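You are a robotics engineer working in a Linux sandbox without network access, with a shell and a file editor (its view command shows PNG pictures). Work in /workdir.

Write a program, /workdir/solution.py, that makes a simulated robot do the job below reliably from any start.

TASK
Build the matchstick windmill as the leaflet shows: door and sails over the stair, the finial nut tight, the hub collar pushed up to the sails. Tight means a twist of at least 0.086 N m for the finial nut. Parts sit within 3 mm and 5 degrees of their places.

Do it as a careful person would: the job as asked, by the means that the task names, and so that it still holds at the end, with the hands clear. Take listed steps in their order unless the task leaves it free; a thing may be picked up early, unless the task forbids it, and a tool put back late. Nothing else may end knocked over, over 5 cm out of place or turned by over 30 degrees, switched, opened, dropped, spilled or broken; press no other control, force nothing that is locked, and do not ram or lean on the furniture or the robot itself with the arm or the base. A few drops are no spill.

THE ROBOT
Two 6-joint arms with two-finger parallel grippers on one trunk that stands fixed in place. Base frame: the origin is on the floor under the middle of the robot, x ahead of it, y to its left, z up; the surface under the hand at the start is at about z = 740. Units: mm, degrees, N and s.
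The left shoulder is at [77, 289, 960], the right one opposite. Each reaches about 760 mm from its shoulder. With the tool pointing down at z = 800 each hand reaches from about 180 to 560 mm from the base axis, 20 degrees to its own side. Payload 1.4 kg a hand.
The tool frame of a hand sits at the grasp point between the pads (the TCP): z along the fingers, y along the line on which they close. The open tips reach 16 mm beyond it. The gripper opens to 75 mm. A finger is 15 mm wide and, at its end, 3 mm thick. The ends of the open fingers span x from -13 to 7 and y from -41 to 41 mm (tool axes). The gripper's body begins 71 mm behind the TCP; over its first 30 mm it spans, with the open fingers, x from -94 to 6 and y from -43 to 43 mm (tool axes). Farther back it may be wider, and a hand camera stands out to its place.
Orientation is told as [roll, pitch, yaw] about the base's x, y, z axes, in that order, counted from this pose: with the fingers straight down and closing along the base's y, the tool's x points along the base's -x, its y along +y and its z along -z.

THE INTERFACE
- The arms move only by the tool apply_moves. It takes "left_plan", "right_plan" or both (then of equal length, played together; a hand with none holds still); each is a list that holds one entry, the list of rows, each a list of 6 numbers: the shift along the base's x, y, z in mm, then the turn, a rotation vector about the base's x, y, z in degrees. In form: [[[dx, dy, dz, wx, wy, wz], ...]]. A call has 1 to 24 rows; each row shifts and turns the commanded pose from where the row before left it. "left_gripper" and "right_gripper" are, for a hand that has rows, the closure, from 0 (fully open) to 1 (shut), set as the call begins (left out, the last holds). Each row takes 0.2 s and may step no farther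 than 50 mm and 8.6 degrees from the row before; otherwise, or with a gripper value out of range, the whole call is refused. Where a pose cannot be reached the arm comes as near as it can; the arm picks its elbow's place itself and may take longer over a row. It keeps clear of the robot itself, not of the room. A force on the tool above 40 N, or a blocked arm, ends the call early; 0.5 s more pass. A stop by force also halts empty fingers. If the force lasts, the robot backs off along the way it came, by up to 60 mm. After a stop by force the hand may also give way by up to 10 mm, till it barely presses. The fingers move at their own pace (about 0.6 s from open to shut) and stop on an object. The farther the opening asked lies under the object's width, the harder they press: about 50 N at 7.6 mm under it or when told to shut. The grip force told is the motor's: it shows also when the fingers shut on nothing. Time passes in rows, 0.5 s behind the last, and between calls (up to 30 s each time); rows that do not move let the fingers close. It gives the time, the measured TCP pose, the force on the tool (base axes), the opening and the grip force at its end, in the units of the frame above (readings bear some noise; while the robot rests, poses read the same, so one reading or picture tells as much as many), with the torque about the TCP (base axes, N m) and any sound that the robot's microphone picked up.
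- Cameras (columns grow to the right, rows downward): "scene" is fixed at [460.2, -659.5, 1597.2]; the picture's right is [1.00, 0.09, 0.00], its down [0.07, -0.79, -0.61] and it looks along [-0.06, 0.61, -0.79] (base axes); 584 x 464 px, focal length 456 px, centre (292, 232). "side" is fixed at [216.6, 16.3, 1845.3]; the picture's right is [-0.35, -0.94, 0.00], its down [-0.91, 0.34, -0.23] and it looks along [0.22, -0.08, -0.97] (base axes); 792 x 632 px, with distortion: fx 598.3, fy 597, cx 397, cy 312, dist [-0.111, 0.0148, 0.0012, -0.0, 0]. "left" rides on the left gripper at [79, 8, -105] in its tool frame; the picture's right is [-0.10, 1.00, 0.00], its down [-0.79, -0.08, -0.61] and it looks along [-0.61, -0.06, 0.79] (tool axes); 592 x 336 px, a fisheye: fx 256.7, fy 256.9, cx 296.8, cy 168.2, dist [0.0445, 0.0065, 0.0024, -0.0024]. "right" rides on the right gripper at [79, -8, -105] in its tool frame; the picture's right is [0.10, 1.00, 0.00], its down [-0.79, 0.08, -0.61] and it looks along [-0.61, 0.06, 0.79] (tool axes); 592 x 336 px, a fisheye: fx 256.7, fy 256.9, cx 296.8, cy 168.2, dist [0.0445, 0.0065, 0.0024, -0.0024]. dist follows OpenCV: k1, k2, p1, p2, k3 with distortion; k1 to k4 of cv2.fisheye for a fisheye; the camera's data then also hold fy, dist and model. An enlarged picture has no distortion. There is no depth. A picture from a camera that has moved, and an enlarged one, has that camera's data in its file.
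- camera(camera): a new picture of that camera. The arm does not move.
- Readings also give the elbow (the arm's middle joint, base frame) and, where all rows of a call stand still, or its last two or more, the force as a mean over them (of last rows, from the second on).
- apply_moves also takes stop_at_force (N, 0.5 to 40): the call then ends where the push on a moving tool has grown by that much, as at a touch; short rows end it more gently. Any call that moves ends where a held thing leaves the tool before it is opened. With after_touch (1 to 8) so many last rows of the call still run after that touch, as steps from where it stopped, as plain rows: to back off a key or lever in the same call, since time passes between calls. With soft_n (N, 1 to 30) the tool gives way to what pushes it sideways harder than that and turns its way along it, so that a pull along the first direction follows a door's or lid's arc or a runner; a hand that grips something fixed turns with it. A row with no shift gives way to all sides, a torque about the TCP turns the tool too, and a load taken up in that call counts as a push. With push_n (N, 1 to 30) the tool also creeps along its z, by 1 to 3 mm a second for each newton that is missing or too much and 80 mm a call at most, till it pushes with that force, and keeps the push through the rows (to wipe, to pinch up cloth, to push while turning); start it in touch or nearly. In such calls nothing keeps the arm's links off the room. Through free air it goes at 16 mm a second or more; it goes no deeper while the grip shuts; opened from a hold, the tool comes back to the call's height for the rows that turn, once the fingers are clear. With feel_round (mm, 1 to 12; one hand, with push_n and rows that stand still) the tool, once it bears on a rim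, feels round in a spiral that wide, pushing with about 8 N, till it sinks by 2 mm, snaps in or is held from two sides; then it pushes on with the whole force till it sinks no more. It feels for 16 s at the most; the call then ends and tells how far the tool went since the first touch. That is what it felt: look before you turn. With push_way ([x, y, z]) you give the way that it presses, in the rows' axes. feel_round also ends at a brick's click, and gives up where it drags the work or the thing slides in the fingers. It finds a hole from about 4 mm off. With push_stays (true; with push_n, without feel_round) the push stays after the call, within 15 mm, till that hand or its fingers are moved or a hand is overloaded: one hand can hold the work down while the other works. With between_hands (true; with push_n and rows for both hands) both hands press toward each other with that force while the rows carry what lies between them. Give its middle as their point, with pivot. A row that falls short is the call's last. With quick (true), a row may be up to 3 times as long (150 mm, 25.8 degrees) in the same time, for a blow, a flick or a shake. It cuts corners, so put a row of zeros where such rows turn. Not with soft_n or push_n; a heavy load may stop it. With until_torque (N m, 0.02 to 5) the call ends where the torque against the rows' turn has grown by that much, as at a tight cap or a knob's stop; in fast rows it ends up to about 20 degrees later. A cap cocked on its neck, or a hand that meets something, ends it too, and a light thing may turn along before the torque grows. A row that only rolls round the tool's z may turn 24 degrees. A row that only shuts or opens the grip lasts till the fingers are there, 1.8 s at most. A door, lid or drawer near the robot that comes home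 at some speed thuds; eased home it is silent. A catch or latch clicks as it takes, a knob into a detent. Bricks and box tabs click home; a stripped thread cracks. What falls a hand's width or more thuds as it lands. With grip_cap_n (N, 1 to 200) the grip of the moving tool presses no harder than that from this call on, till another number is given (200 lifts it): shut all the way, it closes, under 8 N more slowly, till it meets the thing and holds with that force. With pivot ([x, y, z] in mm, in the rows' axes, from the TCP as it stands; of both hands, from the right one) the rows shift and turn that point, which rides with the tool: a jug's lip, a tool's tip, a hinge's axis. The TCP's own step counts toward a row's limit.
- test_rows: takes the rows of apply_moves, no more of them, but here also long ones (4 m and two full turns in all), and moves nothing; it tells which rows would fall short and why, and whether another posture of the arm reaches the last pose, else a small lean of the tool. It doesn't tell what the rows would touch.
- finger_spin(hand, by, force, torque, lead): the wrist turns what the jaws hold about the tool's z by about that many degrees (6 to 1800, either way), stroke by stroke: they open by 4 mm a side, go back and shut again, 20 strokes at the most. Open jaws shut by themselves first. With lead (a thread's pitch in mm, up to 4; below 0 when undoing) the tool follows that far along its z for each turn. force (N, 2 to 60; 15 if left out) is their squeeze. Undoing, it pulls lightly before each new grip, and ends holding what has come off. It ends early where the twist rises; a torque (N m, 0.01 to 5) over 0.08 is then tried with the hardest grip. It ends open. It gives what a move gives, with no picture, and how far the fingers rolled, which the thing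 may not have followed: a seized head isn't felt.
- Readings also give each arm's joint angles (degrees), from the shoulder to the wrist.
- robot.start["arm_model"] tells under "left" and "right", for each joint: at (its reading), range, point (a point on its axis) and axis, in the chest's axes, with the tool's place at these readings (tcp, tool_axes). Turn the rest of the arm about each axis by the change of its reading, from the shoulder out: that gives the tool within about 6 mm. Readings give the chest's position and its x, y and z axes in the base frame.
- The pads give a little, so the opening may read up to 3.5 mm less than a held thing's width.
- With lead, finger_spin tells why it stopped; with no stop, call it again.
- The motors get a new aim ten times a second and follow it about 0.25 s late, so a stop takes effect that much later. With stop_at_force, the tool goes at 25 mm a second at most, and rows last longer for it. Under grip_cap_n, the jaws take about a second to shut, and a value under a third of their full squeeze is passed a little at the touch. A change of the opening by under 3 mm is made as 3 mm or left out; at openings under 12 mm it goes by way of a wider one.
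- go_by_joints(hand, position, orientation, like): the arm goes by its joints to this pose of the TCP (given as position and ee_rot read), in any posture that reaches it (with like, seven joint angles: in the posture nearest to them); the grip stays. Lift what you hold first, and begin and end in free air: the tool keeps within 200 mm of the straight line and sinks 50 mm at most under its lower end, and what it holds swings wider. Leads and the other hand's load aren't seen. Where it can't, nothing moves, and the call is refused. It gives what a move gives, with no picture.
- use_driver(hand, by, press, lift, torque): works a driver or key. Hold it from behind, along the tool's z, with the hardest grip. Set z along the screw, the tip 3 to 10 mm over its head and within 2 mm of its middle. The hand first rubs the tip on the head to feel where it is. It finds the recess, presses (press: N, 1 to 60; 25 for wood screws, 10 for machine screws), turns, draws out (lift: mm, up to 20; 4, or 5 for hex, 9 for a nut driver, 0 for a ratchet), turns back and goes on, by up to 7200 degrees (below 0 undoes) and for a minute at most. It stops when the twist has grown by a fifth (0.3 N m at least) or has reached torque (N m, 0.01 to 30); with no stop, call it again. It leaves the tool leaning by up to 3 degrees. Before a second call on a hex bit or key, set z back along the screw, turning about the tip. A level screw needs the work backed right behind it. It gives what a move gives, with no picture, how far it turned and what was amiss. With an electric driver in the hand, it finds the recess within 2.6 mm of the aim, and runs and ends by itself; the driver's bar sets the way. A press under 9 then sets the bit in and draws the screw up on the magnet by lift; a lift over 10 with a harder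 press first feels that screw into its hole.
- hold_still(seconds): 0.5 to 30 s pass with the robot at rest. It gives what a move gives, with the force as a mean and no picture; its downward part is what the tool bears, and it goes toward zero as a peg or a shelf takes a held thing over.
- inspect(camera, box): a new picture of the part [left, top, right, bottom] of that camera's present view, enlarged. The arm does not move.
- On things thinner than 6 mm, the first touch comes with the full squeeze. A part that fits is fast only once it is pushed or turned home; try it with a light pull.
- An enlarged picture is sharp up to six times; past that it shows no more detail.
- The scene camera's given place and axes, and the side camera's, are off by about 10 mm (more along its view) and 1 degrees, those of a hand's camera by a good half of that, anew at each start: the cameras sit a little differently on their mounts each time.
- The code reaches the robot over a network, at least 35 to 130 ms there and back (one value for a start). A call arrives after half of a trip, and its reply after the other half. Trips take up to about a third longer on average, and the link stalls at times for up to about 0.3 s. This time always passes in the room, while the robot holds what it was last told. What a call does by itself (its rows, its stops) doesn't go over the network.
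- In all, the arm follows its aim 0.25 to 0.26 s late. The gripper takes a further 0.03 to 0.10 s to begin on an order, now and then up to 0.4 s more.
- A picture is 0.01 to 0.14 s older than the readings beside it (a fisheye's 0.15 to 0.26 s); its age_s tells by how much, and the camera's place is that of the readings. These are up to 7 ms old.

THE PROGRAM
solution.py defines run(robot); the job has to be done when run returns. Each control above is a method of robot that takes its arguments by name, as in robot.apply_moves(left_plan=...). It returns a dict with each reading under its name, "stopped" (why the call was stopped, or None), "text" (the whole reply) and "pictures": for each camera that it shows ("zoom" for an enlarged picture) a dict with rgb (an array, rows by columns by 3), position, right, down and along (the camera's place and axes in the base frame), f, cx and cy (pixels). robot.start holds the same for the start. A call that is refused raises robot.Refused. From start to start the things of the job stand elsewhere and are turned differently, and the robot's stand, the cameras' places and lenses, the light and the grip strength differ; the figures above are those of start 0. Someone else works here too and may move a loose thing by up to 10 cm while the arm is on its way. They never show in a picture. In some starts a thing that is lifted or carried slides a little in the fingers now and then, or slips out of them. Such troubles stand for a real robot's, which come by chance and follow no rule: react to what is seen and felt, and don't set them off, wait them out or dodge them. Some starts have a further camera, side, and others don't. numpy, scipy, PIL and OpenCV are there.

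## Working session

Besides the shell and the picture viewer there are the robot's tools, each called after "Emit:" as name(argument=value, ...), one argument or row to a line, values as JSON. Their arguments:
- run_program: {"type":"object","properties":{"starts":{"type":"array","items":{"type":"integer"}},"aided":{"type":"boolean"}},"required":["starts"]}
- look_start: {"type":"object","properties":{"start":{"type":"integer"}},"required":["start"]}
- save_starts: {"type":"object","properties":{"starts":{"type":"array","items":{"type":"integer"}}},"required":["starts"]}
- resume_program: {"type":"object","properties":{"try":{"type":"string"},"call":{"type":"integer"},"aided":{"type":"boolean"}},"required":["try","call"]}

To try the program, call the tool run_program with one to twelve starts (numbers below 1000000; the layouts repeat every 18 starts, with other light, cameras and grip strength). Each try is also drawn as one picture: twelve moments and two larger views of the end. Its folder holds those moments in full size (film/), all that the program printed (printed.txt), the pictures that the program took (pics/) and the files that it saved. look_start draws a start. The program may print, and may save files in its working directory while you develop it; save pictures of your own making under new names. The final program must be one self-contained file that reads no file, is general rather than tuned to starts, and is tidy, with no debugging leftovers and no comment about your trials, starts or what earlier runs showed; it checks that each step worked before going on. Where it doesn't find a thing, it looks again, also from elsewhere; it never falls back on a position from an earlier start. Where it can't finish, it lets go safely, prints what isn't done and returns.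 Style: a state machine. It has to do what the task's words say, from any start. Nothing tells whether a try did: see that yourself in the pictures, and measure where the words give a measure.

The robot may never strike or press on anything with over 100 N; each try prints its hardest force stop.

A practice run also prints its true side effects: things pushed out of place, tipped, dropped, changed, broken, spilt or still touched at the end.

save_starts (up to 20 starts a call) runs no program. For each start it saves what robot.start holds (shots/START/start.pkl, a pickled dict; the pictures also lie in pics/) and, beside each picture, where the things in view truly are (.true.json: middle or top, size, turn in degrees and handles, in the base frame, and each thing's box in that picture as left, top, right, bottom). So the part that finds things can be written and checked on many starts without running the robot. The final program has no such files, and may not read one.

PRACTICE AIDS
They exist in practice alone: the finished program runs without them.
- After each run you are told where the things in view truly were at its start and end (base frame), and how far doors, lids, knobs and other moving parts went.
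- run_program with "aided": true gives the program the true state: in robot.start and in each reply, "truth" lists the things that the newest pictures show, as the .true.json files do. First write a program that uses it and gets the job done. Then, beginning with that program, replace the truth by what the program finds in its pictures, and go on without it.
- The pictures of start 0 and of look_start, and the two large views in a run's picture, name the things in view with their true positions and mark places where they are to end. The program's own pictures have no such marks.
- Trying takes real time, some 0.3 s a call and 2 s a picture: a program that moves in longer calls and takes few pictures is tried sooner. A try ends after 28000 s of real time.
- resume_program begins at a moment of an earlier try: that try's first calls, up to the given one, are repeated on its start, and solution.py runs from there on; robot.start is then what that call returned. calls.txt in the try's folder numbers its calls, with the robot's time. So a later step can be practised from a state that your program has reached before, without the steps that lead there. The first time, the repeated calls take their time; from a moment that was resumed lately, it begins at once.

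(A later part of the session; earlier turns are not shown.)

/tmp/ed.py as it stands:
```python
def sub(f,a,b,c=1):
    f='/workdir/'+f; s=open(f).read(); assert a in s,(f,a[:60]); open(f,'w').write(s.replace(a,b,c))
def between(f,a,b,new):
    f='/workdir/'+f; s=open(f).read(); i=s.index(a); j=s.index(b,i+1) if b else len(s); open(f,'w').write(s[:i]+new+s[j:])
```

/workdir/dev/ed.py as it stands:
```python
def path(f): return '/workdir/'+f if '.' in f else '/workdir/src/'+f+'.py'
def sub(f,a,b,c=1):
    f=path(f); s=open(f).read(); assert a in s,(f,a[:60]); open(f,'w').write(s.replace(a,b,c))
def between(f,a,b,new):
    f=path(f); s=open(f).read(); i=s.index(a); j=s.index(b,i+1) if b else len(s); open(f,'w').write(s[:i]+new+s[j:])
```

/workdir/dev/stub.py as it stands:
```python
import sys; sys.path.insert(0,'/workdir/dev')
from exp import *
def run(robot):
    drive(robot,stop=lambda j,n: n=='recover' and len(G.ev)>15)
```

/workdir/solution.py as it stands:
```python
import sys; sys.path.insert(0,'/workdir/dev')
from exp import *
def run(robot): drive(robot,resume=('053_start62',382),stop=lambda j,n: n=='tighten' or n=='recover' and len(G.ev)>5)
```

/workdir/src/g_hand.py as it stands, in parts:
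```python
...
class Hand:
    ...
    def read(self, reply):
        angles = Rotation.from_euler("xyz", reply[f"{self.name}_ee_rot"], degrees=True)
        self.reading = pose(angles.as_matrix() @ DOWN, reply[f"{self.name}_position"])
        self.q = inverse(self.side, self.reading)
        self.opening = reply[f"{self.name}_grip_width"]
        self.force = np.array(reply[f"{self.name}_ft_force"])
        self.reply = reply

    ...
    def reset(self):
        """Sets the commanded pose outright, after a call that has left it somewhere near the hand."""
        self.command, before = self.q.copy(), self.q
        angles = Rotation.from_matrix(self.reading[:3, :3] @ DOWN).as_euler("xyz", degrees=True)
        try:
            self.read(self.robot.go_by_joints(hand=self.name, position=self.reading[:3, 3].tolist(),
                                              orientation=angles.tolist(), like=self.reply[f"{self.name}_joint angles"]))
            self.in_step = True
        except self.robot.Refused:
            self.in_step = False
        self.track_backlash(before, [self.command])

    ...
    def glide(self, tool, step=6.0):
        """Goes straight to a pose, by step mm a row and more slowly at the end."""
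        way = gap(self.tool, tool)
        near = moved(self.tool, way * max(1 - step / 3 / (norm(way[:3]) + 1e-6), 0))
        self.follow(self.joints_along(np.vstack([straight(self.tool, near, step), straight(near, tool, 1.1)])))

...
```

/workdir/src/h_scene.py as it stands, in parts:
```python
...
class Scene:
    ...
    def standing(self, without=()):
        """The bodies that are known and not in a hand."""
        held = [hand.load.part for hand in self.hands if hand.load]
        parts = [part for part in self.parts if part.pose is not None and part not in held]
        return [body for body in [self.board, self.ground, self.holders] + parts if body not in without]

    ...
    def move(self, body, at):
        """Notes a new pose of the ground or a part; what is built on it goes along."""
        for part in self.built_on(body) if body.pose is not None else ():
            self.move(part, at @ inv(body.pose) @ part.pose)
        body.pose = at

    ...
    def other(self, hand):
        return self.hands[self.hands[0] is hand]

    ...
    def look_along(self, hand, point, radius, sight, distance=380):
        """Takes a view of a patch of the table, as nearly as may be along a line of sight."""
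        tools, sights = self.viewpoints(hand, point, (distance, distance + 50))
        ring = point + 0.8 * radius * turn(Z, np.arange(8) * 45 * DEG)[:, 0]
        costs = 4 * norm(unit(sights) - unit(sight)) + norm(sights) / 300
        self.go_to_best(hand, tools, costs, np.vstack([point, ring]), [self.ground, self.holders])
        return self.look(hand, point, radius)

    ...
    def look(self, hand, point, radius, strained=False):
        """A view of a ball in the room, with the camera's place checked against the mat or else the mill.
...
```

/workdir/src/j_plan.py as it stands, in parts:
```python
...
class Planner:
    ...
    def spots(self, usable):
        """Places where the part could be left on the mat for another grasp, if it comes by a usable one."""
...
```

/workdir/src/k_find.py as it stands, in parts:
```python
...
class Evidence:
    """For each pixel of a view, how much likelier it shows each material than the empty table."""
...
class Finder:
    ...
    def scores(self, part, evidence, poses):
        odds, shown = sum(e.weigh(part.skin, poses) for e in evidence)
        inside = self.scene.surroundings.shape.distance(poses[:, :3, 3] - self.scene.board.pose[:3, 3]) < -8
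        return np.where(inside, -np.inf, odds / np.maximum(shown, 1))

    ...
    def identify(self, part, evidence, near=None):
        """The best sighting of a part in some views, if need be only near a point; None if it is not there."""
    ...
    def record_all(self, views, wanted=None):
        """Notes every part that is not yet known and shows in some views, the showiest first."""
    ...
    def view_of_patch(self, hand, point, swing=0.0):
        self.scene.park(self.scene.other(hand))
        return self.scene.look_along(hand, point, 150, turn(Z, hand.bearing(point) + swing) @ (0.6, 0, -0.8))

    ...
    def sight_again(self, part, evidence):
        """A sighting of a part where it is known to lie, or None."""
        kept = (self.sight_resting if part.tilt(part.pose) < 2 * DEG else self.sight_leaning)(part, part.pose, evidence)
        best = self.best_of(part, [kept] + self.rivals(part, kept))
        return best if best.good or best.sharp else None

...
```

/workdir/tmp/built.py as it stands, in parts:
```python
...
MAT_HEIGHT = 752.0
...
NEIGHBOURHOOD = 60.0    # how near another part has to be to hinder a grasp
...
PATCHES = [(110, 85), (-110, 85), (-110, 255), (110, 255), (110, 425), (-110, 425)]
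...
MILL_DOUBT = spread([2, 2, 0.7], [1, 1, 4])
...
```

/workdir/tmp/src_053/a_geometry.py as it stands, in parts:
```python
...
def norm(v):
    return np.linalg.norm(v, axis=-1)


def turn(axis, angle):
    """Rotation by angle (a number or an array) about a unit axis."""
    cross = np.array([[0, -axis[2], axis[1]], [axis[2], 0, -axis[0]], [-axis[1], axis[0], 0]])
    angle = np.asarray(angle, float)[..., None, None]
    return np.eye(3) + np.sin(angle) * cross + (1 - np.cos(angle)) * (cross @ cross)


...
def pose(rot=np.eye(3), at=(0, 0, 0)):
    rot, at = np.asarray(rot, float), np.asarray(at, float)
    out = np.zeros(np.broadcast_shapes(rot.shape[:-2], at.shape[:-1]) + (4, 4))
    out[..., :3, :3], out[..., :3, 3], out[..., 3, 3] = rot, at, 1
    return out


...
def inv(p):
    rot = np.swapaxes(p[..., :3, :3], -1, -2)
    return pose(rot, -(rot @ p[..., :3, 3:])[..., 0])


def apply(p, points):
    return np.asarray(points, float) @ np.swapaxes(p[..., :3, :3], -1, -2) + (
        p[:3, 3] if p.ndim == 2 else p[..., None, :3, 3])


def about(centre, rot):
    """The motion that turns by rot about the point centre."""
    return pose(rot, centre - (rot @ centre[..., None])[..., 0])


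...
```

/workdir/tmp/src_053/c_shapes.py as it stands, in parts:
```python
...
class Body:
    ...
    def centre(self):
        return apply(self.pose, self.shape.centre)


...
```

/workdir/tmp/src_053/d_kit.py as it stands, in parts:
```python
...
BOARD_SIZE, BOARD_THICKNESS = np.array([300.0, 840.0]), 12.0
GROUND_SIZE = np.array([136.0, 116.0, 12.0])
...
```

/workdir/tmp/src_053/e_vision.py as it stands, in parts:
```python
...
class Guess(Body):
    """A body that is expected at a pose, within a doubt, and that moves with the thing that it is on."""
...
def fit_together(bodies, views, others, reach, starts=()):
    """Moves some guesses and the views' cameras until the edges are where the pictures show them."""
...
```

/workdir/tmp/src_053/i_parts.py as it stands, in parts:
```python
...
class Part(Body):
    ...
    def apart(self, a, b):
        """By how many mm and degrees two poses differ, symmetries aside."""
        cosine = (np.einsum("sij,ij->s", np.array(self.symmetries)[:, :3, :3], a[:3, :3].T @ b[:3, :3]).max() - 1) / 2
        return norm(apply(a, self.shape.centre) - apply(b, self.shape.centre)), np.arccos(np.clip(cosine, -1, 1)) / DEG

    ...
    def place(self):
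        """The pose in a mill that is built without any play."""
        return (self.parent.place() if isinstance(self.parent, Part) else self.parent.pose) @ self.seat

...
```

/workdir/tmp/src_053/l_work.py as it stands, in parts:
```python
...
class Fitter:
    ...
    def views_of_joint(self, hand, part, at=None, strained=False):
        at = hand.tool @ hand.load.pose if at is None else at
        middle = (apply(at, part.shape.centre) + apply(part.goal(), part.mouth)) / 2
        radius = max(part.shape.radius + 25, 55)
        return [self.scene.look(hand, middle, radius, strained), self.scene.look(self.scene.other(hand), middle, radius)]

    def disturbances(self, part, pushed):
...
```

```bash
cd /workdir/dev; export OMP_NUM_THREADS=1 OPENBLAS_NUM_THREADS=1; cat > e56.py <<'E'
from ed import *
between('k_find','        points = apply(scene.board.pose, [(x, y * side, 0) for side','        if part.pose is None:\n            raise Unseen','''        points = apply(scene.board.pose, [(x, y * side, 0) for side in (1, -1) for x, y in PATCHES])
        swings, looks, views = np.radians([0, 50, -50] + self.random.uniform(-10, 10, 3)), [], []
        if part.last_place is not None:
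            points = points[np.argsort(norm(points - part.last_place))]
            looks = [(swing, np.r_[part.last_place[:2], MAT_HEIGHT]) for swing in swings]
        for swing, point in looks + list(itertools.product(swings, points)):
            if part.pose is None:
                with contextlib.suppress(NoWay):
                    views = views[-3:] + [self.view_of_patch(scene.hands[int(point[1] < 200 * swing)], point, swing)]
                    self.record_all(views, part)
''')
E
python3 e56.py; cd ..; cat build.py; python3 build.py; awk 'length>120{print FILENAME":"FNR": "$0}' src/*.py | grep -v '#dev' | cut -c1-190; cat src/m_screw.py
```

```text
# joins src/*.py into one file: python3 build.py [target]
import glob,re,sys,dis,builtins,types
out=[]
for f in sorted(glob.glob('/workdir/src/?_*.py')):
    lines=[l for l in open(f).read().split('\n') if not re.match(r'from [a-z]_\w+ import \*',l) and not l.rstrip().endswith('#dev')]
    out.append('\n'.join(lines).strip('\n'))
text='\n\n\n'.join(out)+'\n'
code=compile(text,'solution','exec'); env={}; exec(code,env)
def walk(c):
    yield c
    for k in c.co_consts:
        if isinstance(k,types.CodeType): yield from walk(k)
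used=set(); attrs=set(); stored=set()
for c in walk(code):
    for i in dis.get_instructions(c):
        if i.opname in('LOAD_GLOBAL','LOAD_NAME'):
            used.add(i.argval)
            if i.opname=='LOAD_GLOBAL' and i.argval not in env and not hasattr(builtins,i.argval): print('undefined',i.argval,c.co_qualname)
        if i.opname in('LOAD_ATTR','LOAD_METHOD'): attrs.add(i.argval)
        if i.opname=='STORE_ATTR': stored.add(i.argval)
print('unused names:',[n for n in env if n not in used and not n.startswith('__') and n!='run'])
meths={n for v in env.values() if isinstance(v,type) and v.__module__=='builtins' for n in vars(v) if not n.startswith('__')}
print('unused members:',sorted((meths|stored)-attrs-used))
print('long lines:',sum(len(l)>120 for l in text.split('\n')),'lines',text.count('\n'))
open(sys.argv[1] if len(sys.argv)>1 else '/workdir/tmp/built.py','w').write(text)
unused names: []
unused members: ['faces', 'force']
long lines: 14 lines 3425
src/e_vision.py:9:     WOOD: [(45, 28, 14), (100, 68, 36), (170, 128, 78), (225, 190, 140), (248, 232, 190), (255, 252, 220), (255, 255, 250)],
src/e_vision.py:132:                 cut = points[front] + (points[back] - points[front]) * (ahead[front] / (ahead[front] - ahead[back]))[:, None]
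src/g_hand.py:133:                                               orientation=angles.tolist(), like=self.reply[f"{self.name}_joint angles"]))
src/j_plan.py:131:             room = np.minimum(room, norm(points - wanted.centre) - wanted.shape.radius - part.shape.radius - 2 * NEIGHBOURHOOD)
src/k_find.py:125:         return MAT_HEIGHT + BOARD_THICKNESS * (on_board - 1.0) + np.where(beyond.max(-1) < 0, GROUND_SIZE[2], 8 * on_cleat)
src/k_find.py:201:         best.lead = min([best.merit - s.merit for s in sightings if part.apart(s.pose, best.pose)[1] > 20], default=np.inf)
src/k_find.py:240:             close = norm(spots - spots[picked[self.scores(part, evidence, poses).argmax()]]) < max(part.shape.radius, 30)
src/k_find.py:279:                 view = scene.look_along(hand, held.centre, part.shape.radius + 30, turn(Z, swing) @ (0.75, 0, -0.66), 300)
src/k_find.py:283:                 if (sighting.good or sighting.sharp and sighting.colour > 0) and part.apart(sighting.pose, held.pose)[0] < 3:
src/k_find.py:358:                 if sighting := self.identify(part, evidence, part.centre) or stayed and self.sight_again(part, evidence):
src/l_work.py:124:         return [self.scene.look(hand, middle, radius, strained), self.scene.look(self.scene.other(hand), middle, radius)]
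src/m_screw.py:130:         fits = fit_together([Guess(part.shape, part.pose, MILL_DOUBT) for part in built], views, scene.standing(built), 2.5)
src/m_screw.py:153:             costs += ((apply(turns, other.centre[None])[:, 0, 1] - apply(other.place(), other.shape.centre)[1]) / 3) ** 4
src/m_screw.py:183:             hand.glide(about(axis, turn(Z, angle)) @ pose(handle.pose[:3, :3], axis + handle.seat[:3, 3]) @ inv(held), 3)
from l_work import *

# ----------------------------------------------------------------------------
# The finial nut, and the twist that tightening it leaves in the tower
# ----------------------------------------------------------------------------

TIGHT = 0.17            # the torque at which the hand stops, in N m, well over what is asked
NUT_WIDTH, NUT_OPENING = 17.8, 36.0
MILL_DOUBT = spread([2, 2, 0.7], [1, 1, 4])


def nut_tool(base, heading, lean):
    """The tool's poses that grip the upright nut from some headings."""
    rot = tool_axes(heading, lean)
    return pose(rot, base + 3 * Z - rot @ (6, 0, FINGER[0][0]))


class Screwer(Fitter):
    """Also screws the nut on."""

    def start_thread(self, hand):
        """Turns the held nut, which rests on its screw, into the thread, as far as the arm can follow."""
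        nut = hand.load.part
        with contextlib.suppress(NoWay):
            for _ in range(3):
                at = hand.tool @ hand.load.pose
                upright = aligning(at[:3, 2], nut.parent.pose[:3, 2]) @ at[:3, :3]
                tool = pose(upright, nut.goal(min(nut.miss(at)[0], 6.5) - 2)[:3, 3]) @ inv(hand.load.pose)
                turns = [about(nut.goal()[:3, 3], turn(Z, a)) for a in np.linspace(0, nut.twist / 3, 9)[1:]]
                hand.follow(hand.joints_along(np.array(turns) @ tool))
        nut.pose = hand.tool @ hand.load.pose
        return True

    def stroke(self, nut):
        """The hand, lean and headings for the longest stroke that the arms can make round the nut."""
        headings, options = np.radians(np.arange(170, -171, -4.0)), []
        for hand, lean in itertools.product(self.scene.hands, np.radians([25, 32, 40, 48, 56])):
            tools = nut_tool(nut.pose[:3, 3], headings, lean)
            q = hand.model.joints(tools, rounds=0)
            free = (slack(q) > 8) & (q[:, 2] > 55 * DEG)
            if free.any():
                free[free] = self.scene.room(hand, tools[free], NUT_OPENING, without=[nut], enough=8) > 0
            for run in np.split(np.arange(len(free)), np.flatnonzero(np.diff(free)) + 1):
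                if free[run[0]] and len(run) > 5:
                    spare = max(len(run) - 27, 0)
                    run = run[spare // 2:][:27]
                    stretch = max(85 - q[run, 2].mean() / DEG, 0)
                    options.append((len(run) - abs(lean / DEG - 36) / 4 - stretch / 4, hand, lean, headings[run]))
        if not options:
            raise NoWay("no hand can turn the finial nut")
        return max(options, key=lambda option: option[0])[1:]

    def watch_nut(self, hand, nut, heading, lean):
        """Follows the nut and the mill from the other camera; tells how far the nut has yet to go."""
        watcher = self.scene.other(hand)
        hand.glide(nut_tool(nut.pose[:3, 3], heading, lean) @ shift(0, 0, -24))
        views = [self.scene.look(watcher, nut.parent.pose[:3, 3] + 25 * Z, 75)]
        fits = self.fit_joint(nut, nut.pose, views, 4)
        if self.share_of_mill(nut, fits) < 0.35:
            raise Trouble("the mill is not seen under the finial nut")
        self.take_over(nut, fits)
        self.scene.adopt([watcher], views)
        short = np.clip(nut.miss(nut.pose)[0], 0, nut.depth)
        nut.pose = nut.goal(short)
        hand.glide(nut_tool(nut.pose[:3, 3], heading, lean), 4)
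        return short

    def twist(self, hand, nut, lean, headings, force, torque):
        """One stroke; tells whether the nut withstood the torque."""
        self.close_on(hand, nut, NUT_WIDTH, force)
        try:
            hand.follow(hand.joints_along(nut_tool(nut.pose[:3, 3], headings[1:], lean)), until_torque=torque)
            withstood = False
        except Stopped as stop:
            withstood = "torque" in str(stop)
            hand.reset()
        note('stroke', force, withstood, hand.reply[f"{hand.name}_moment"])  #dev
        hand.grip(NUT_OPENING)
        reached = np.arctan2(hand.tool[1, 2], hand.tool[0, 2])
        back = np.linspace(reached, headings[0], int(abs(headings[0] - reached) / (7 * DEG)) + 2)[1:]
        hand.follow(hand.joints_along(nut_tool(nut.pose[:3, 3], back, lean)))
        return withstood

    def screw_down(self, nut):
        """Turns the nut down its thread, stroke by stroke, and tightens it."""
        scene, (hand, lean, headings) = self.scene, self.stroke(nut)
        watcher, first = scene.other(hand), nut_tool(nut.pose[:3, 3], headings[0], lean)
        note('strokes', hand.name, lean / DEG, headings[0] / DEG, headings[-1] / DEG)  #dev
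        scene.park(watcher)
        scene.travel(hand, first @ shift(0, 0, -30), NUT_OPENING)
        sweep = nut_tool(nut.pose[:3, 3], headings[::4], lean)
        scene.watch(watcher, apply(nut.pose, nut.skin.samples[:12]), [nut], sweep)
        scene.look(hand, nut.centre, 60)
        shorts = [self.watch_nut(hand, nut, headings[0], lean)]
        while True:
            withstood = any(self.twist(hand, nut, lean, headings, 12, 0.1) for _ in range(3))
            shorts.append(self.watch_nut(hand, nut, headings[0], lean))
            note('nut', shorts[-1], withstood)  #dev
            if shorts[-1] < 1 and withstood:
                break
            if len(shorts) > 6 and shorts[-1] > shorts[-7] - 0.8:
                raise Trouble("the finial nut does not run down its thread")
        held = [False]
        while not all(held[-2:]):
            if len(held) > 8:
                raise Trouble("the finial nut does not get tight")
            held.append(self.twist(hand, nut, lean, headings, GRIP_FORCE, TIGHT))
        hand.back_off(30)

    # The whole mill

    def find_again(self, part, views):
        """Looks for a built part where it was, and else within the play of its seat."""
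        guesses, fits = [part.pose] + [self.scene.twist(angle * DEG) @ part.goal() for angle in (0, -5, 5)], []
        for at in guesses:
            fits.append(fit_shape(part.shape, at, MILL_DOUBT, views, self.scene.standing([part]), 4))
            if fits[0].share > 0.7 or fits[0].expected < 15:
                break
        best = max(fits, key=lambda fit: fit.share + 0.05 * (fit is fits[0]))
        part.pose = best.pose if best.share > 0.35 else part.pose

    def survey_mill(self, hands, strained=False):
        """Fits all built parts from where some hands are; gives the parts that are not seen in their places."""
        scene, built = self.scene, [part for part in self.scene.parts if part.built]
        top = max(part.centre[2] + part.shape.radius for part in built)
        middle = np.r_[scene.ground.pose[:2, 3], (top + MAT_HEIGHT) / 2]
        views = [scene.look(hand, middle, (top - MAT_HEIGHT) / 2 + 25, strained and hand is hands[0]) for hand in hands]
        for part in built:
            self.find_again(part, views)
        fits = fit_together([Guess(part.shape, part.pose, MILL_DOUBT) for part in built], views, scene.standing(built), 2.5)
        note('mill', built, fits, views)  #dev
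        for part, fit in zip(built, fits):
            if fit.share > 0.3:
                part.pose = fit.pose
        if not strained:
            scene.adopt(hands, views)
        return [part for part, fit in zip(built, fits) if fit.share <= 0.3 and fit.expected > 15]

    def face_mill(self):
        """Puts both cameras where they see the whole mill."""
        scene, built = self.scene, [part for part in self.scene.parts if part.built]
        points = np.array([part.centre for part in built] + [scene.ground.pose[:3, 3]])
        for hand in scene.hands:
            scene.park(hand)
        for hand in scene.hands:
            scene.face(hand, points, built, (300, 360, 420), self.finder.random.uniform(42, 58) * DEG)

    def excess_yaw(self, part):
        """How far a part is turned beyond the yaw that brings it, and what is on it, nearest to their places."""
        yaw, choices = gap(part.place(), part.pose)[5], np.radians(np.arange(-3, 3.1, 0.25))
        turns, costs = np.array([about(part.pose[:3, 3], turn(Z, choice - yaw)) for choice in choices]), 0
        for other in self.scene.built_on(part):
            costs += ((apply(turns, other.centre[None])[:, 0, 1] - apply(other.place(), other.shape.centre)[1]) / 3) ** 4
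        return yaw - choices[np.argmin(costs + (choices / (5 * DEG)) ** 4)]

    def next_twist(self, tower, tolerance=1.1):
        """The turn of the tower's top that takes its lowest part that is turned too far toward its place."""
        yaws = np.array([gap(part.place(), part.pose)[5] for part in tower[:-1]] + [self.excess_yaw(tower[-1])])
        note('yaws', yaws / DEG)  #dev
        wrong = np.abs(yaws) > np.radians([2.2 + tolerance] * (len(tower) - 1) + [tolerance])
        return -yaws[wrong.argmax()] if wrong.any() else 0.0

    def straighten(self, tower, handle):
        """Turns the tower's parts back into line. Each joint has some play, and the upper ones give first."""
        scene = self.scene
        axis, yaw = tower[-1].pose[:3, 3], self.excess_yaw(tower[-1])
        motions = [about(axis, turn(Z, -share * yaw - beyond * np.sign(yaw) * DEG))
                   for share, beyond in ((0.5, 0), (1, 0), (1, min(abs(yaw) / DEG, 10)))]
        move = Planner(scene, handle).in_place(motions)
        hand, watcher = move.hand, scene.other(move.hand)
        scene.park(watcher)
        scene.travel(hand, handle.pose @ move.grasp.tool @ shift(0, 0, -BACK_OFF), move.pick_opening)
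        scene.watch(watcher, np.array([part.centre for part in tower]), tower,
                    [motion @ handle.pose @ move.grasp.tool for motion in motions])
        self.survey_mill([hand, watcher])
        self.reach_in(hand, handle.pose @ move.grasp.tool)
        self.close_on(hand, handle, move.grasp.width, 12)
        held = inv(hand.tool) @ handle.pose
        for _ in range(14):
            angle = np.clip(self.next_twist(tower), -7 * DEG, 7 * DEG)
            if not angle:
                break
            hand.glide(about(axis, turn(Z, angle)) @ pose(handle.pose[:3, :3], axis + handle.seat[:3, 3]) @ inv(held), 3)
            scene.move(tower[-1], about(axis, turn(Z, angle)) @ tower[-1].pose)
            self.survey_mill([hand, watcher], strained=True)
        hand.grip(move.leave_opening)
        hand.back_off(BACK_OFF)
        self.survey_mill([hand, watcher])
```

```bash
cd /workdir/dev; export OMP_NUM_THREADS=1 OPENBLAS_NUM_THREADS=1; grep -n "faces\b" ../src/*.py | grep -v '"""' | cut -c1-170; sed -n 1,32p ../src/a_geometry.py; sed -n 6,12p ../src/e_vision.py; cat > e57.py <<'E'
from ed import *
sub('e_vision','''(248, 232, 190), (255, 252, 220), (255, 255, 250)],''','''(248, 232, 190), (255, 252, 220),
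           (255, 255, 250)],''')
sub('e_vision','''                cut = points[front] + (points[back] - points[front]) * (ahead[front] / (ahead[front] - ahead[back]))[:, None]
''','''                share = ahead[front] / (ahead[front] - ahead[back])
                cut = points[front] + (points[back] - points[front]) * share[:, None]
''')
sub('g_hand','''            self.read(self.robot.go_by_joints(hand=self.name, position=self.reading[:3, 3].tolist(),
                                              orientation=angles.tolist(), like=self.reply[f"{self.name}_joint angles"]))
''','''            self.read(self.robot.go_by_joints(hand=self.name, like=self.reply[f"{self.name}_joint angles"],
                                              position=self.reading[:3, 3].tolist(), orientation=angles.tolist()))
''')
sub('g_hand','''        self.force = np.array(reply[f"{self.name}_ft_force"])
''','''        self.force = np.array(reply[f"{self.name}_ft_force"])  #dev
''')
sub('j_plan','''            room = np.minimum(room, norm(points - wanted.centre) - wanted.shape.radius - part.shape.radius - 2 * NEIGHBOURHOOD)
''','''            kept_free = wanted.shape.radius + part.shape.radius + 2 * NEIGHBOURHOOD
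            room = np.minimum(room, norm(points - wanted.centre) - kept_free)
''')
sub('k_find','''        return MAT_HEIGHT + BOARD_THICKNESS * (on_board - 1.0) + np.where(beyond.max(-1) < 0, GROUND_SIZE[2], 8 * on_cleat)
''','''        raised = np.where(beyond.max(-1) < 0, GROUND_SIZE[2], 8 * on_cleat)
        return MAT_HEIGHT + BOARD_THICKNESS * (on_board - 1.0) + raised
''')
sub('k_find','''        best.lead = min([best.merit - s.merit for s in sightings if part.apart(s.pose, best.pose)[1] > 20], default=np.inf)
''','''        rivals = [s.merit for s in sightings if part.apart(s.pose, best.pose)[1] > 20]
        best.lead = best.merit - max(rivals, default=-np.inf)
''')
sub('k_find','''            close = norm(spots - spots[picked[self.scores(part, evidence, poses).argmax()]]) < max(part.shape.radius, 30)
''','''            likeliest = spots[picked[self.scores(part, evidence, poses).argmax()]]
            close = norm(spots - likeliest) < max(part.shape.radius, 30)
''')
sub('k_find','''                view = scene.look_along(hand, held.centre, part.shape.radius + 30, turn(Z, swing) @ (0.75, 0, -0.66), 300)
''','''                sight = turn(Z, swing) @ (0.75, 0, -0.66)
                view = scene.look_along(hand, held.centre, part.shape.radius + 30, sight, 300)
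''')
sub('k_find','''                if (sighting.good or sighting.sharp and sighting.colour > 0) and part.apart(sighting.pose, held.pose)[0] < 3:
''','''                seen = sighting.good or sighting.sharp and sighting.colour > 0
                if seen and part.apart(sighting.pose, held.pose)[0] < 3:
''')
sub('k_find','''                if sighting := self.identify(part, evidence, part.centre) or stayed and self.sight_again(part, evidence):
''','''                sighting = self.identify(part, evidence, part.centre) or stayed and self.sight_again(part, evidence)
                if sighting:
''')
sub('l_work','''        radius = max(part.shape.radius + 25, 55)
        return [self.scene.look(hand, middle, radius, strained), self.scene.look(self.scene.other(hand), middle, radius)]
''','''        scene, radius = self.scene, max(part.shape.radius + 25, 55)
        return [scene.look(hand, middle, radius, strained), scene.look(scene.other(hand), middle, radius)]
''')
sub('m_screw','''        fits = fit_together([Guess(part.shape, part.pose, MILL_DOUBT) for part in built], views, scene.standing(built), 2.5)
''','''        guesses = [Guess(part.shape, part.pose, MILL_DOUBT) for part in built]
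        fits = fit_together(guesses, views, scene.standing(built), 2.5)
''')
sub('m_screw','''            costs += ((apply(turns, other.centre[None])[:, 0, 1] - apply(other.place(), other.shape.centre)[1]) / 3) ** 4
''','''            aside = apply(turns, other.centre[None])[:, 0, 1] - apply(other.place(), other.shape.centre)[1]
            costs += (aside / 3) ** 4
''')
sub('m_screw','''        held = inv(hand.tool) @ handle.pose
        for _ in range(14):''','''        held = inv(hand.tool) @ handle.pose
        for _ in range(14):''')
sub('m_screw','''            hand.glide(about(axis, turn(Z, angle)) @ pose(handle.pose[:3, :3], axis + handle.seat[:3, 3]) @ inv(held), 3)
            scene.move(tower[-1], about(axis, turn(Z, angle)) @ tower[-1].pose)
''','''            motion = about(axis, turn(Z, angle))
            hand.glide(motion @ pose(handle.pose[:3, :3], axis + handle.seat[:3, 3]) @ inv(held), 3)
            scene.move(tower[-1], motion @ tower[-1].pose)
''')
E
python3 e57.py; cd ..; python3 build.py
```

```text
../src/c_shapes.py:16:        planes, self.first, self.faces, ends, sides = [], [], [], [], []
../src/d_kit.py:4:# The kit. Each part is described as it stands in the finished mill, whose front faces -x.
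../src/i_parts.py:21:    The pads should cover the faces, which span xs and zs, about the point best. The finger tips
../src/i_parts.py:23:    keep off the spans in the_way. They may open wider than the faces by any of spares.
../src/i_parts.py:262:    by_faces = [Grip(5, (-7.5, 26.5), (18, 46), best, z_room=(13, 200), margins=(6,), cost=cost)
../src/i_parts.py:266:    vane = Part("tail vane", vane_solids(), once, by_faces + [by_edges], head, shift(33.5, 0, 13), 13)
import collections
import contextlib
import copy
import functools
import itertools

import cv2
import numpy as np
from scipy.linalg import block_diag
from scipy.optimize import least_squares
from scipy.spatial import ConvexHull
from scipy.spatial.transform import Rotation

# ----------------------------------------------------------------------------
# Rigid motions (mm and radians; a pose is a 4 x 4 matrix, or a stack of them)
# ----------------------------------------------------------------------------

X, Y, Z = np.eye(3)
DEG = np.pi / 180
DOWN = np.diag([-1.0, 1.0, -1.0])


def unit(v):
    return v / (np.linalg.norm(v, axis=-1, keepdims=True) + 1e-12)


def norm(v):
    return np.linalg.norm(v, axis=-1)


def turn(axis, angle):
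    """Rotation by angle (a number or an array) about a unit axis."""

# The look of each material from shade to full light, after white balance.
SHADES = {
    WOOD: [(45, 28, 14), (100, 68, 36), (170, 128, 78), (225, 190, 140), (248, 232, 190), (255, 252, 220), (255, 255, 250)],
    BROWN: [(22, 10, 7), (55, 25, 15), (120, 65, 40), (195, 130, 95), (240, 165, 120)],
    RED: [(35, 6, 5), (90, 15, 12), (160, 40, 32), (215, 75, 62), (255, 110, 92)],
    GREEN: [(12, 22, 8), (40, 70, 25), (100, 140, 75), (150, 185, 125), (195, 235, 160), (232, 252, 200)],
unused names: []
unused members: ['faces']
long lines: 0 lines 3436
```

```bash
cd /workdir/dev; export OMP_NUM_THREADS=1 OPENBLAS_NUM_THREADS=1; cat > e58.py <<'E'
from ed import *
sub('c_shapes','planes, self.first, self.faces, ends, sides = [], [], [], [], []','planes, self.first, ends, sides = [], [], [], []')
sub('a_geometry','import collections\n','''"""Builds the matchstick windmill with two arms.

The parts, the board and the gripper are modelled as convex solids and fitted to the edges in the
hands' pictures. The grid on the mat tells where a camera truly is, and from that each arm's error
is learnt. A planner picks hand and grasp, if need be with a regrasp on the mat. While one hand
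joins a part, the other camera watches, and every step is checked before the next. The state
machine that leads through the leaflet is the class Job at the end.
"""

import collections
''')
E
python3 e58.py; cd ..; python3 build.py; cp dev/stub.py solution.py
rm -rf runs/05[0-4]*/pics
```

```text
unused names: []
unused members: []
long lines: 0 lines 3445
```

Emit:
run_program(
  starts=[75,70,68,71,67,79,82,81],
)

```text
start 75: the program ran to its end; ended at 887 s after 509 calls; force stops 0; side effects: mill finial is still touched; picture: runs/055_start75/film.png
truly, at the start (base frame, mm): door tier middle [480.0, 299.0, 772.0], turned 127.0 degrees; wide tier middle [256.0, 157.0, 772.0], turned 103.0 degrees; mill gallery middle [472.0, 484.0, 766.0], turned 152.0 degrees; medium tier middle [203.0, 431.0, 767.0], turned 104.0 degrees; narrow tier middle [278.0, 563.0, 772.0], turned -3.0 degrees; door stair middle [377.0, 392.0, 758.0], turned -152.0 degrees; mill head middle [343.0, -298.0, 760.0], turned -98.0 degrees; mill roof middle [452.0, -254.0, 759.0], turned 63.0 degrees; tail vane middle [443.0, -185.0, 778.0], turned -90.0 degrees; wind shaft middle [300.0, 40.0, 760.0], turned -90.0 degrees; sail arm middle [565.0, -173.0, 743.0], turned -101.0 degrees; sail arm middle [274.0, -95.0, 818.0], turned -165.0 degrees; hub collar middle [274.0, -190.0, 763.0], turned -90.0 degrees; finial nut middle [520.0, 175.0, 761.0], turned 123.0 degrees; mill ground middle [389.0, 180.0, 763.0], turned -90.0 degrees; windmill kit board middle [374.0, 180.0, 759.0], turned -90.0 degrees
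truly, at the end (base frame, mm): door tier middle [398.0, 180.0, 784.0], turned -90.0 degrees; wide tier middle [398.0, 179.0, 814.0], turned 90.0 degrees; mill gallery middle [398.0, 180.0, 838.0], turned -90.0 degrees; medium tier middle [398.0, 180.0, 862.0], turned -90.0 degrees; narrow tier middle [397.0, 180.0, 892.0], turned -90.0 degrees; door stair middle [350.0, 180.0, 770.0], turned -90.0 degrees; mill head middle [405.0, 180.0, 931.0], turned -90.0 degrees; mill roof middle [397.0, 180.0, 939.0], turned 90.0 degrees; tail vane middle [444.0, -185.0, 778.0], turned -90.0 degrees; wind shaft middle [300.0, 40.0, 760.0], turned -90.0 degrees; sail arm middle [565.0, -173.0, 743.0], turned -101.0 degrees; sail arm middle [274.0, -95.0, 818.0], turned 177.0 degrees; hub collar middle [274.0, -190.0, 763.0], turned -90.0 degrees; finial nut middle [514.0, 176.0, 786.0], turned 158.0 degrees; mill ground middle [389.0, 180.0, 763.0], turned -90.0 degrees; windmill kit leaflet middle [659.0, 161.0, 873.0], turned -87.0 degrees
setback: the left arm fell short
setback: the left arm finds no free way
setback: the left arm finds no free way
setback: the left arm finds no free way
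setback: the left arm finds no free way
setback: the left arm finds no free way
setback: the left arm finds no free way
setback: the left arm finds no free way
setback: the left arm finds no free way
setback: the left arm finds no free way
setback: the left arm finds no free way
setback: the left arm finds no free way
setback: the left arm finds no free way
setback: the left arm finds no free way
setback: the left arm finds no free way
not done: the finial nut is not on; the tail vane is not on; the wind shaft is not on; the red sail is not on; the blue sail is not on; the hub collar is not on; the finial nut is not tight
calls 509 1089s

start 70: the program ran to its end; ended at 2142 s after 1101 calls; force stops 0; side effects: none; picture: runs/055_start70/film.png
truly, at the start (base frame, mm): door tier middle [293.0, 93.0, 772.0], turned -176.0 degrees; wide tier middle [524.0, 271.0, 772.0], turned 90.0 degrees; mill gallery middle [259.0, 451.0, 764.0], turned 8.0 degrees; medium tier middle [254.0, 234.0, 767.0], turned 151.0 degrees; narrow tier middle [542.0, 186.0, 772.0], turned -35.0 degrees; door stair middle [381.0, 520.0, 746.0], turned -104.0 degrees; mill head middle [469.0, -90.0, 781.0], turned 6.0 degrees; mill roof middle [566.0, -2.0, 763.0], turned 0.0 degrees; tail vane middle [493.0, -285.0, 778.0], turned -90.0 degrees; wind shaft middle [350.0, -60.0, 760.0], turned -90.0 degrees; sail arm middle [322.0, -363.0, 748.0], turned 10.0 degrees; sail arm middle [324.0, -195.0, 818.0], turned -130.0 degrees; hub collar middle [324.0, -290.0, 763.0], turned -90.0 degrees; finial nut middle [250.0, -102.0, 752.0], turned -149.0 degrees; mill ground middle [439.0, 80.0, 763.0], turned -90.0 degrees; windmill kit board middle [424.0, 80.0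, 759.0], turned -90.0 degrees
truly, at the end (base frame, mm): door tier middle [449.0, 80.0, 784.0], turned -89.0 degrees; wide tier middle [450.0, 80.0, 814.0], turned 91.0 degrees; mill gallery middle [450.0, 81.0, 838.0], turned -89.0 degrees; medium tier middle [450.0, 81.0, 862.0], turned 1.0 degrees; narrow tier middle [451.0, 81.0, 892.0], turned -89.0 degrees; door stair middle [402.0, 81.0, 770.0], turned -90.0 degrees; mill head middle [459.0, 81.0, 931.0], turned -89.0 degrees; mill roof middle [451.0, 81.0, 939.0], turned 92.0 degrees; tail vane middle [493.0, 82.0, 941.0], turned -89.0 degrees; wind shaft middle [407.0, 80.0, 916.0], turned -89.0 degrees; sail arm middle [401.0, 81.0, 915.0], turned 90.0 degrees; sail arm middle [394.0, 80.0, 915.0], turned 1.0 degrees; hub collar middle [385.0, 80.0, 914.0], turned 90.0 degrees; finial nut middle [451.0, 81.0, 962.0], turned -54.0 degrees; rubbing cork middle [269.0, -482.0, 771.0], turned -90.0 degrees; burnisher middle [339.0, -482.0, 779.0], turned -90.0 degrees
setback: the left arm finds no free way
setback: something keeps the fingers from the finial nut
setback: something keeps the fingers from the finial nut
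setback: the right arm fell short
setback: the right arm fell short
the windmill is built
calls 1101 3080s

start 68: the program ran to its end; ended at 2007 s after 1006 calls; force stops 0; side effects: none; picture: runs/055_start68/film.png
truly, at the start (base frame, mm): door tier middle [487.0, 297.0, 772.0], turned 38.0 degrees; wide tier middle [315.0, 620.0, 768.0], turned 30.0 degrees; mill gallery middle [435.0, 492.0, 766.0], turned 45.0 degrees; medium tier middle [254.0, 295.0, 772.0], turned 148.0 degrees; narrow tier middle [322.0, 449.0, 772.0], turned 103.0 degrees; door stair middle [333.0, 283.0, 758.0], turned 55.0 degrees; mill head middle [391.0, -124.0, 781.0], turned 171.0 degrees; mill roof middle [533.0, -105.0, 760.0], turned 150.0 degrees; tail vane middle [443.0, -185.0, 778.0], turned -90.0 degrees; wind shaft middle [300.0, 40.0, 760.0], turned -90.0 degrees; sail arm middle [217.0, -138.0, 752.0], turned -87.0 degrees; sail arm middle [274.0, -95.0, 818.0], turned -176.0 degrees; hub collar middle [274.0, -190.0, 763.0], turned -90.0 degrees; finial nut middle [495.0, 186.0, 761.0], turned 15.0 degrees; mill ground middle [389.0, 180.0, 763.0], turned -90.0 degrees; windmill kit board middle [374.0, 180.0, 759.0], turned -90.0 degrees
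truly, at the end (base frame, mm): door tier middle [399.0, 180.0, 784.0], turned -89.0 degrees; wide tier middle [399.0, 180.0, 814.0], turned -87.0 degrees; mill gallery middle [399.0, 180.0, 838.0], turned 1.0 degrees; medium tier middle [400.0, 179.0, 862.0], turned -89.0 degrees; narrow tier middle [400.0, 179.0, 892.0], turned 2.0 degrees; door stair middle [351.0, 180.0, 770.0], turned -90.0 degrees; mill head middle [408.0, 179.0, 931.0], turned -88.0 degrees; mill roof middle [400.0, 179.0, 939.0], turned -178.0 degrees; tail vane middle [442.0, 180.0, 941.0], turned -88.0 degrees; wind shaft middle [356.0, 178.0, 916.0], turned -90.0 degrees; sail arm middle [350.0, 178.0, 915.0], turned -90.0 degrees; sail arm middle [343.0, 178.0, 915.0], turned 2.0 degrees; hub collar middle [334.0, 178.0, 914.0], turned -90.0 degrees; finial nut middle [400.0, 179.0, 962.0], turned 163.0 degrees; rubbing cork middle [219.0, -382.0, 771.0], turned -90.0 degrees; burnisher middle [289.0, -382.0, 779.0], turned -90.0 degrees
setback: the left arm was stopped: stopped in row 8 (left hand): the held thing left the tool; the commanded pose is now the measured one
setback: something keeps the fingers from the tail vane
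setback: the left hand finds no place to look from
setback: the left hand finds no place to look from
the windmill is built
calls 1006 2860s

start 71: the program ran to its end; ended at 1822 s after 992 calls; force stops 0; side effects: none; picture: runs/055_start71/film.png
truly, at the start (base frame, mm): door tier middle [329.0, -15.0, 772.0], turned 131.0 degrees; wide tier middle [479.0, 442.0, 772.0], turned -174.0 degrees; mill gallery middle [573.0, 173.0, 766.0], turned -76.0 degrees; medium tier middle [494.0, 306.0, 772.0], turned -15.0 degrees; narrow tier middle [392.0, 283.0, 772.0], turned 114.0 degrees; door stair middle [441.0, 167.0, 758.0], turned -169.0 degrees; mill head middle [514.0, -277.0, 781.0], turned -102.0 degrees; mill roof middle [515.0, -140.0, 763.0], turned 64.0 degrees; tail vane middle [543.0, -335.0, 778.0], turned -90.0 degrees; wind shaft middle [401.0, -110.0, 760.0], turned -90.0 degrees; sail arm middle [647.0, -222.0, 743.0], turned 95.0 degrees; sail arm middle [374.0, -245.0, 818.0], turned 79.0 degrees; hub collar middle [374.0, -340.0, 763.0], turned -90.0 degrees; finial nut middle [473.0, -342.0, 761.0], turned -85.0 degrees; rubbing cork middle [319.0, -532.0, 771.0], turned -90.0 degrees; mill ground middle [489.0, 30.0, 763.0], turned -90.0 degrees
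truly, at the end (base frame, mm): door tier middle [499.0, 30.0, 784.0], turned -90.0 degrees; wide tier middle [499.0, 30.0, 814.0], turned -178.0 degrees; mill gallery middle [500.0, 30.0, 838.0], turned 2.0 degrees; medium tier middle [500.0, 29.0, 862.0], turned -88.0 degrees; narrow tier middle [500.0, 29.0, 892.0], turned 92.0 degrees; door stair middle [451.0, 31.0, 770.0], turned -90.0 degrees; mill head middle [508.0, 30.0, 931.0], turned -89.0 degrees; mill roof middle [500.0, 30.0, 939.0], turned 94.0 degrees; tail vane middle [542.0, 31.0, 941.0], turned -89.0 degrees; wind shaft middle [456.0, 29.0, 916.0], turned -90.0 degrees; sail arm middle [450.0, 30.0, 915.0], turned 89.0 degrees; sail arm middle [443.0, 30.0, 915.0], turned 1.0 degrees; hub collar middle [434.0, 29.0, 914.0], turned -91.0 degrees; finial nut middle [500.0, 30.0, 962.0], turned -134.0 degrees; rubbing cork middle [319.0, -532.0, 771.0], turned -90.0 degrees; burnisher middle [389.0, -532.0, 779.0], turned -90.0 degrees
setback: the tail vane is not seen on its seat
setback: the left arm fell short
the windmill is built
calls 992 3076s

start 67: the program ran to its end; ended at 1754 s after 909 calls; force stops 1, the hardest at 40 N; side effects: none; picture: runs/055_start67/film.png
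truly, at the start (base frame, mm): door tier middle [535.0, 192.0, 772.0], turned 157.0 degrees; wide tier middle [307.0, 519.0, 768.0], turned -30.0 degrees; mill gallery middle [306.0, 371.0, 766.0], turned 160.0 degrees; medium tier middle [335.0, 217.0, 772.0], turned 25.0 degrees; narrow tier middle [440.0, 278.0, 772.0], turned 59.0 degrees; door stair middle [406.0, 360.0, 758.0], turned -32.0 degrees; mill head middle [276.0, 100.0, 781.0], turned -7.0 degrees; mill roof middle [529.0, -160.0, 763.0], turned 149.0 degrees; tail vane middle [493.0, -285.0, 778.0], turned -90.0 degrees; wind shaft middle [350.0, -60.0, 760.0], turned -90.0 degrees; sail arm middle [327.0, -93.0, 764.0], turned -176.0 degrees; sail arm middle [324.0, -195.0, 818.0], turned -15.0 degrees; hub collar middle [324.0, -290.0, 763.0], turned -90.0 degrees; finial nut middle [257.0, -54.0, 749.0], turned 120.0 degrees; mill ground middle [439.0, 80.0, 763.0], turned -90.0 degrees; windmill kit board middle [424.0, 80.0, 759.0], turned -90.0 degrees
truly, at the end (base frame, mm): door tier middle [449.0, 80.0, 784.0], turned -89.0 degrees; wide tier middle [449.0, 80.0, 814.0], turned 1.0 degrees; mill gallery middle [449.0, 80.0, 838.0], turned -91.0 degrees; medium tier middle [450.0, 81.0, 862.0], turned 88.0 degrees; narrow tier middle [450.0, 80.0, 892.0], turned 88.0 degrees; door stair middle [401.0, 80.0, 770.0], turned -90.0 degrees; mill head middle [458.0, 80.0, 931.0], turned -91.0 degrees; mill roof middle [450.0, 81.0, 939.0], turned 179.0 degrees; tail vane middle [492.0, 80.0, 941.0], turned -91.0 degrees; wind shaft middle [406.0, 81.0, 916.0], turned -90.0 degrees; sail arm middle [400.0, 81.0, 915.0], turned 90.0 degrees; sail arm middle [393.0, 81.0, 915.0], turned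 -1.0 degrees; hub collar middle [384.0, 80.0, 914.0], turned 90.0 degrees; finial nut middle [450.0, 81.0, 962.0], turned -136.0 degrees; rubbing cork middle [269.0, -482.0, 771.0], turned -90.0 degrees; burnisher middle [339.0, -482.0, 779.0], turned -90.0 degrees
the windmill is built
calls 909 2830s

start 79: the program ran to its end; ended at 1862 s after 936 calls; force stops 0; side effects: none; picture: runs/055_start79/film.png
truly, at the start (base frame, mm): door tier middle [442.0, 420.0, 772.0], turned 38.0 degrees; wide tier middle [298.0, 616.0, 768.0], turned 177.0 degrees; mill gallery middle [336.0, 428.0, 766.0], turned 167.0 degrees; medium tier middle [431.0, 578.0, 772.0], turned -33.0 degrees; narrow tier middle [304.0, 236.0, 772.0], turned 140.0 degrees; door stair middle [340.0, 334.0, 758.0], turned 177.0 degrees; mill head middle [349.0, -19.0, 781.0], turned -175.0 degrees; mill roof middle [502.0, -125.0, 763.0], turned -157.0 degrees; tail vane middle [493.0, -185.0, 778.0], turned -90.0 degrees; wind shaft middle [350.0, 40.0, 760.0], turned -90.0 degrees; sail arm middle [499.0, 33.0, 764.0], turned 156.0 degrees; sail arm middle [324.0, -95.0, 818.0], turned -12.0 degrees; hub collar middle [324.0, -190.0, 763.0], turned -90.0 degrees; finial nut middle [255.0, -168.0, 748.0], turned 142.0 degrees; mill ground middle [439.0, 180.0, 763.0], turned -90.0 degrees; windmill kit board middle [424.0, 180.0, 759.0], turned -90.0 degrees
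truly, at the end (base frame, mm): door tier middle [449.0, 180.0, 784.0], turned -88.0 degrees; wide tier middle [449.0, 180.0, 814.0], turned -88.0 degrees; mill gallery middle [450.0, 180.0, 838.0], turned -88.0 degrees; medium tier middle [450.0, 180.0, 862.0], turned -90.0 degrees; narrow tier middle [450.0, 181.0, 892.0], turned 90.0 degrees; door stair middle [401.0, 180.0, 770.0], turned -90.0 degrees; mill head middle [458.0, 181.0, 931.0], turned -90.0 degrees; mill roof middle [451.0, 181.0, 939.0], turned -90.0 degrees; tail vane middle [493.0, 180.0, 941.0], turned -90.0 degrees; wind shaft middle [407.0, 182.0, 916.0], turned -92.0 degrees; sail arm middle [400.0, 182.0, 915.0], turned 87.0 degrees; sail arm middle [393.0, 182.0, 915.0], turned -2.0 degrees; hub collar middle [384.0, 183.0, 914.0], turned 179.0 degrees; finial nut middle [451.0, 181.0, 962.0], turned -155.0 degrees; rubbing cork middle [269.0, -382.0, 771.0], turned -90.0 degrees; burnisher middle [339.0, -382.0, 779.0], turned -90.0 degrees
setback: the left arm was stopped: stopped in row 8 (left hand): the held thing left the tool; the commanded pose is now the measured one
setback: the left hand finds no place to look from
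the windmill is built
calls 936 2790s

start 82: the program ran to its end; ended at 1713 s after 900 calls; force stops 0; side effects: none; picture: runs/055_start82/film.png
truly, at the start (base frame, mm): door tier middle [453.0, 319.0, 772.0], turned -107.0 degrees; wide tier middle [573.0, 540.0, 772.0], turned -150.0 degrees; mill gallery middle [604.0, 445.0, 766.0], turned -90.0 degrees; medium tier middle [353.0, 209.0, 767.0], turned 79.0 degrees; narrow tier middle [518.0, 429.0, 772.0], turned -63.0 degrees; door stair middle [363.0, 483.0, 754.0], turned 100.0 degrees; mill head middle [684.0, -163.0, 779.0], turned 111.0 degrees; mill roof middle [486.0, -251.0, 760.0], turned 162.0 degrees; tail vane middle [593.0, -185.0, 778.0], turned -90.0 degrees; wind shaft middle [450.0, 40.0, 760.0], turned -90.0 degrees; sail arm middle [609.0, -43.0, 764.0], turned 108.0 degrees; sail arm middle [424.0, -95.0, 818.0], turned -167.0 degrees; hub collar middle [424.0, -190.0, 763.0], turned -90.0 degrees; finial nut middle [399.0, 115.0, 761.0], turned -33.0 degrees; rubbing cork middle [369.0, -382.0, 771.0], turned -90.0 degrees; wax tin middle [369.0, -462.0, 760.0], turned -90.0 degrees
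truly, at the end (base frame, mm): door tier middle [549.0, 180.0, 784.0], turned -91.0 degrees; wide tier middle [549.0, 180.0, 814.0], turned -179.0 degrees; mill gallery middle [550.0, 181.0, 838.0], turned -88.0 degrees; medium tier middle [550.0, 180.0, 862.0], turned -178.0 degrees; narrow tier middle [550.0, 180.0, 892.0], turned -89.0 degrees; door stair middle [501.0, 180.0, 770.0], turned -90.0 degrees; mill head middle [558.0, 181.0, 931.0], turned -89.0 degrees; mill roof middle [550.0, 180.0, 939.0], turned 180.0 degrees; tail vane middle [593.0, 181.0, 941.0], turned -89.0 degrees; wind shaft middle [507.0, 180.0, 916.0], turned -90.0 degrees; sail arm middle [501.0, 180.0, 915.0], turned 90.0 degrees; sail arm middle [494.0, 180.0, 915.0], turned 1.0 degrees; hub collar middle [484.0, 181.0, 914.0], turned -90.0 degrees; finial nut middle [551.0, 181.0, 962.0], turned -167.0 degrees; rubbing cork middle [369.0, -382.0, 771.0], turned -90.0 degrees; wax tin middle [369.0, -462.0, 760.0], turned -90.0 degrees
the windmill is built
calls 900 2588s

start 81: the program ran to its end; ended at 1805 s after 923 calls; force stops 0; side effects: none; picture: runs/055_start81/film.png
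truly, at the start (base frame, mm): door tier middle [572.0, 264.0, 772.0], turned -95.0 degrees; wide tier middle [349.0, 492.0, 772.0], turned 97.0 degrees; mill gallery middle [572.0, 448.0, 766.0], turned -14.0 degrees; medium tier middle [442.0, 549.0, 772.0], turned -89.0 degrees; narrow tier middle [368.0, 343.0, 772.0], turned 170.0 degrees; door stair middle [494.0, 430.0, 758.0], turned 172.0 degrees; mill head middle [613.0, -209.0, 781.0], turned -179.0 degrees; mill roof middle [467.0, -81.0, 763.0], turned 69.0 degrees; tail vane middle [543.0, -235.0, 778.0], turned -90.0 degrees; wind shaft middle [401.0, -10.0, 760.0], turned -90.0 degrees; sail arm middle [398.0, 19.0, 764.0], turned 176.0 degrees; sail arm middle [374.0, -145.0, 818.0], turned -174.0 degrees; hub collar middle [374.0, -240.0, 763.0], turned -90.0 degrees; finial nut middle [595.0, 95.0, 761.0], turned -141.0 degrees; rubbing cork middle [319.0, -432.0, 771.0], turned -90.0 degrees; burnisher middle [389.0, -432.0, 779.0], turned -90.0 degrees
truly, at the end (base frame, mm): door tier middle [499.0, 130.0, 784.0], turned -89.0 degrees; wide tier middle [499.0, 130.0, 814.0], turned 91.0 degrees; mill gallery middle [499.0, 130.0, 838.0], turned -89.0 degrees; medium tier middle [500.0, 130.0, 862.0], turned -89.0 degrees; narrow tier middle [500.0, 129.0, 892.0], turned 91.0 degrees; door stair middle [451.0, 131.0, 770.0], turned -90.0 degrees; mill head middle [508.0, 130.0, 931.0], turned -89.0 degrees; mill roof middle [500.0, 129.0, 939.0], turned 93.0 degrees; tail vane middle [542.0, 130.0, 941.0], turned -89.0 degrees; wind shaft middle [457.0, 129.0, 916.0], turned -90.0 degrees; sail arm middle [451.0, 129.0, 915.0], turned 90.0 degrees; sail arm middle [444.0, 129.0, 915.0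], turned 1.0 degrees; hub collar middle [434.0, 129.0, 914.0], turned 90.0 degrees; finial nut middle [500.0, 129.0, 962.0], turned 3.0 degrees; rubbing cork middle [319.0, -432.0, 771.0], turned -90.0 degrees; burnisher middle [389.0, -432.0, 779.0], turned -90.0 degrees
the windmill is built
calls 923 2847s
```

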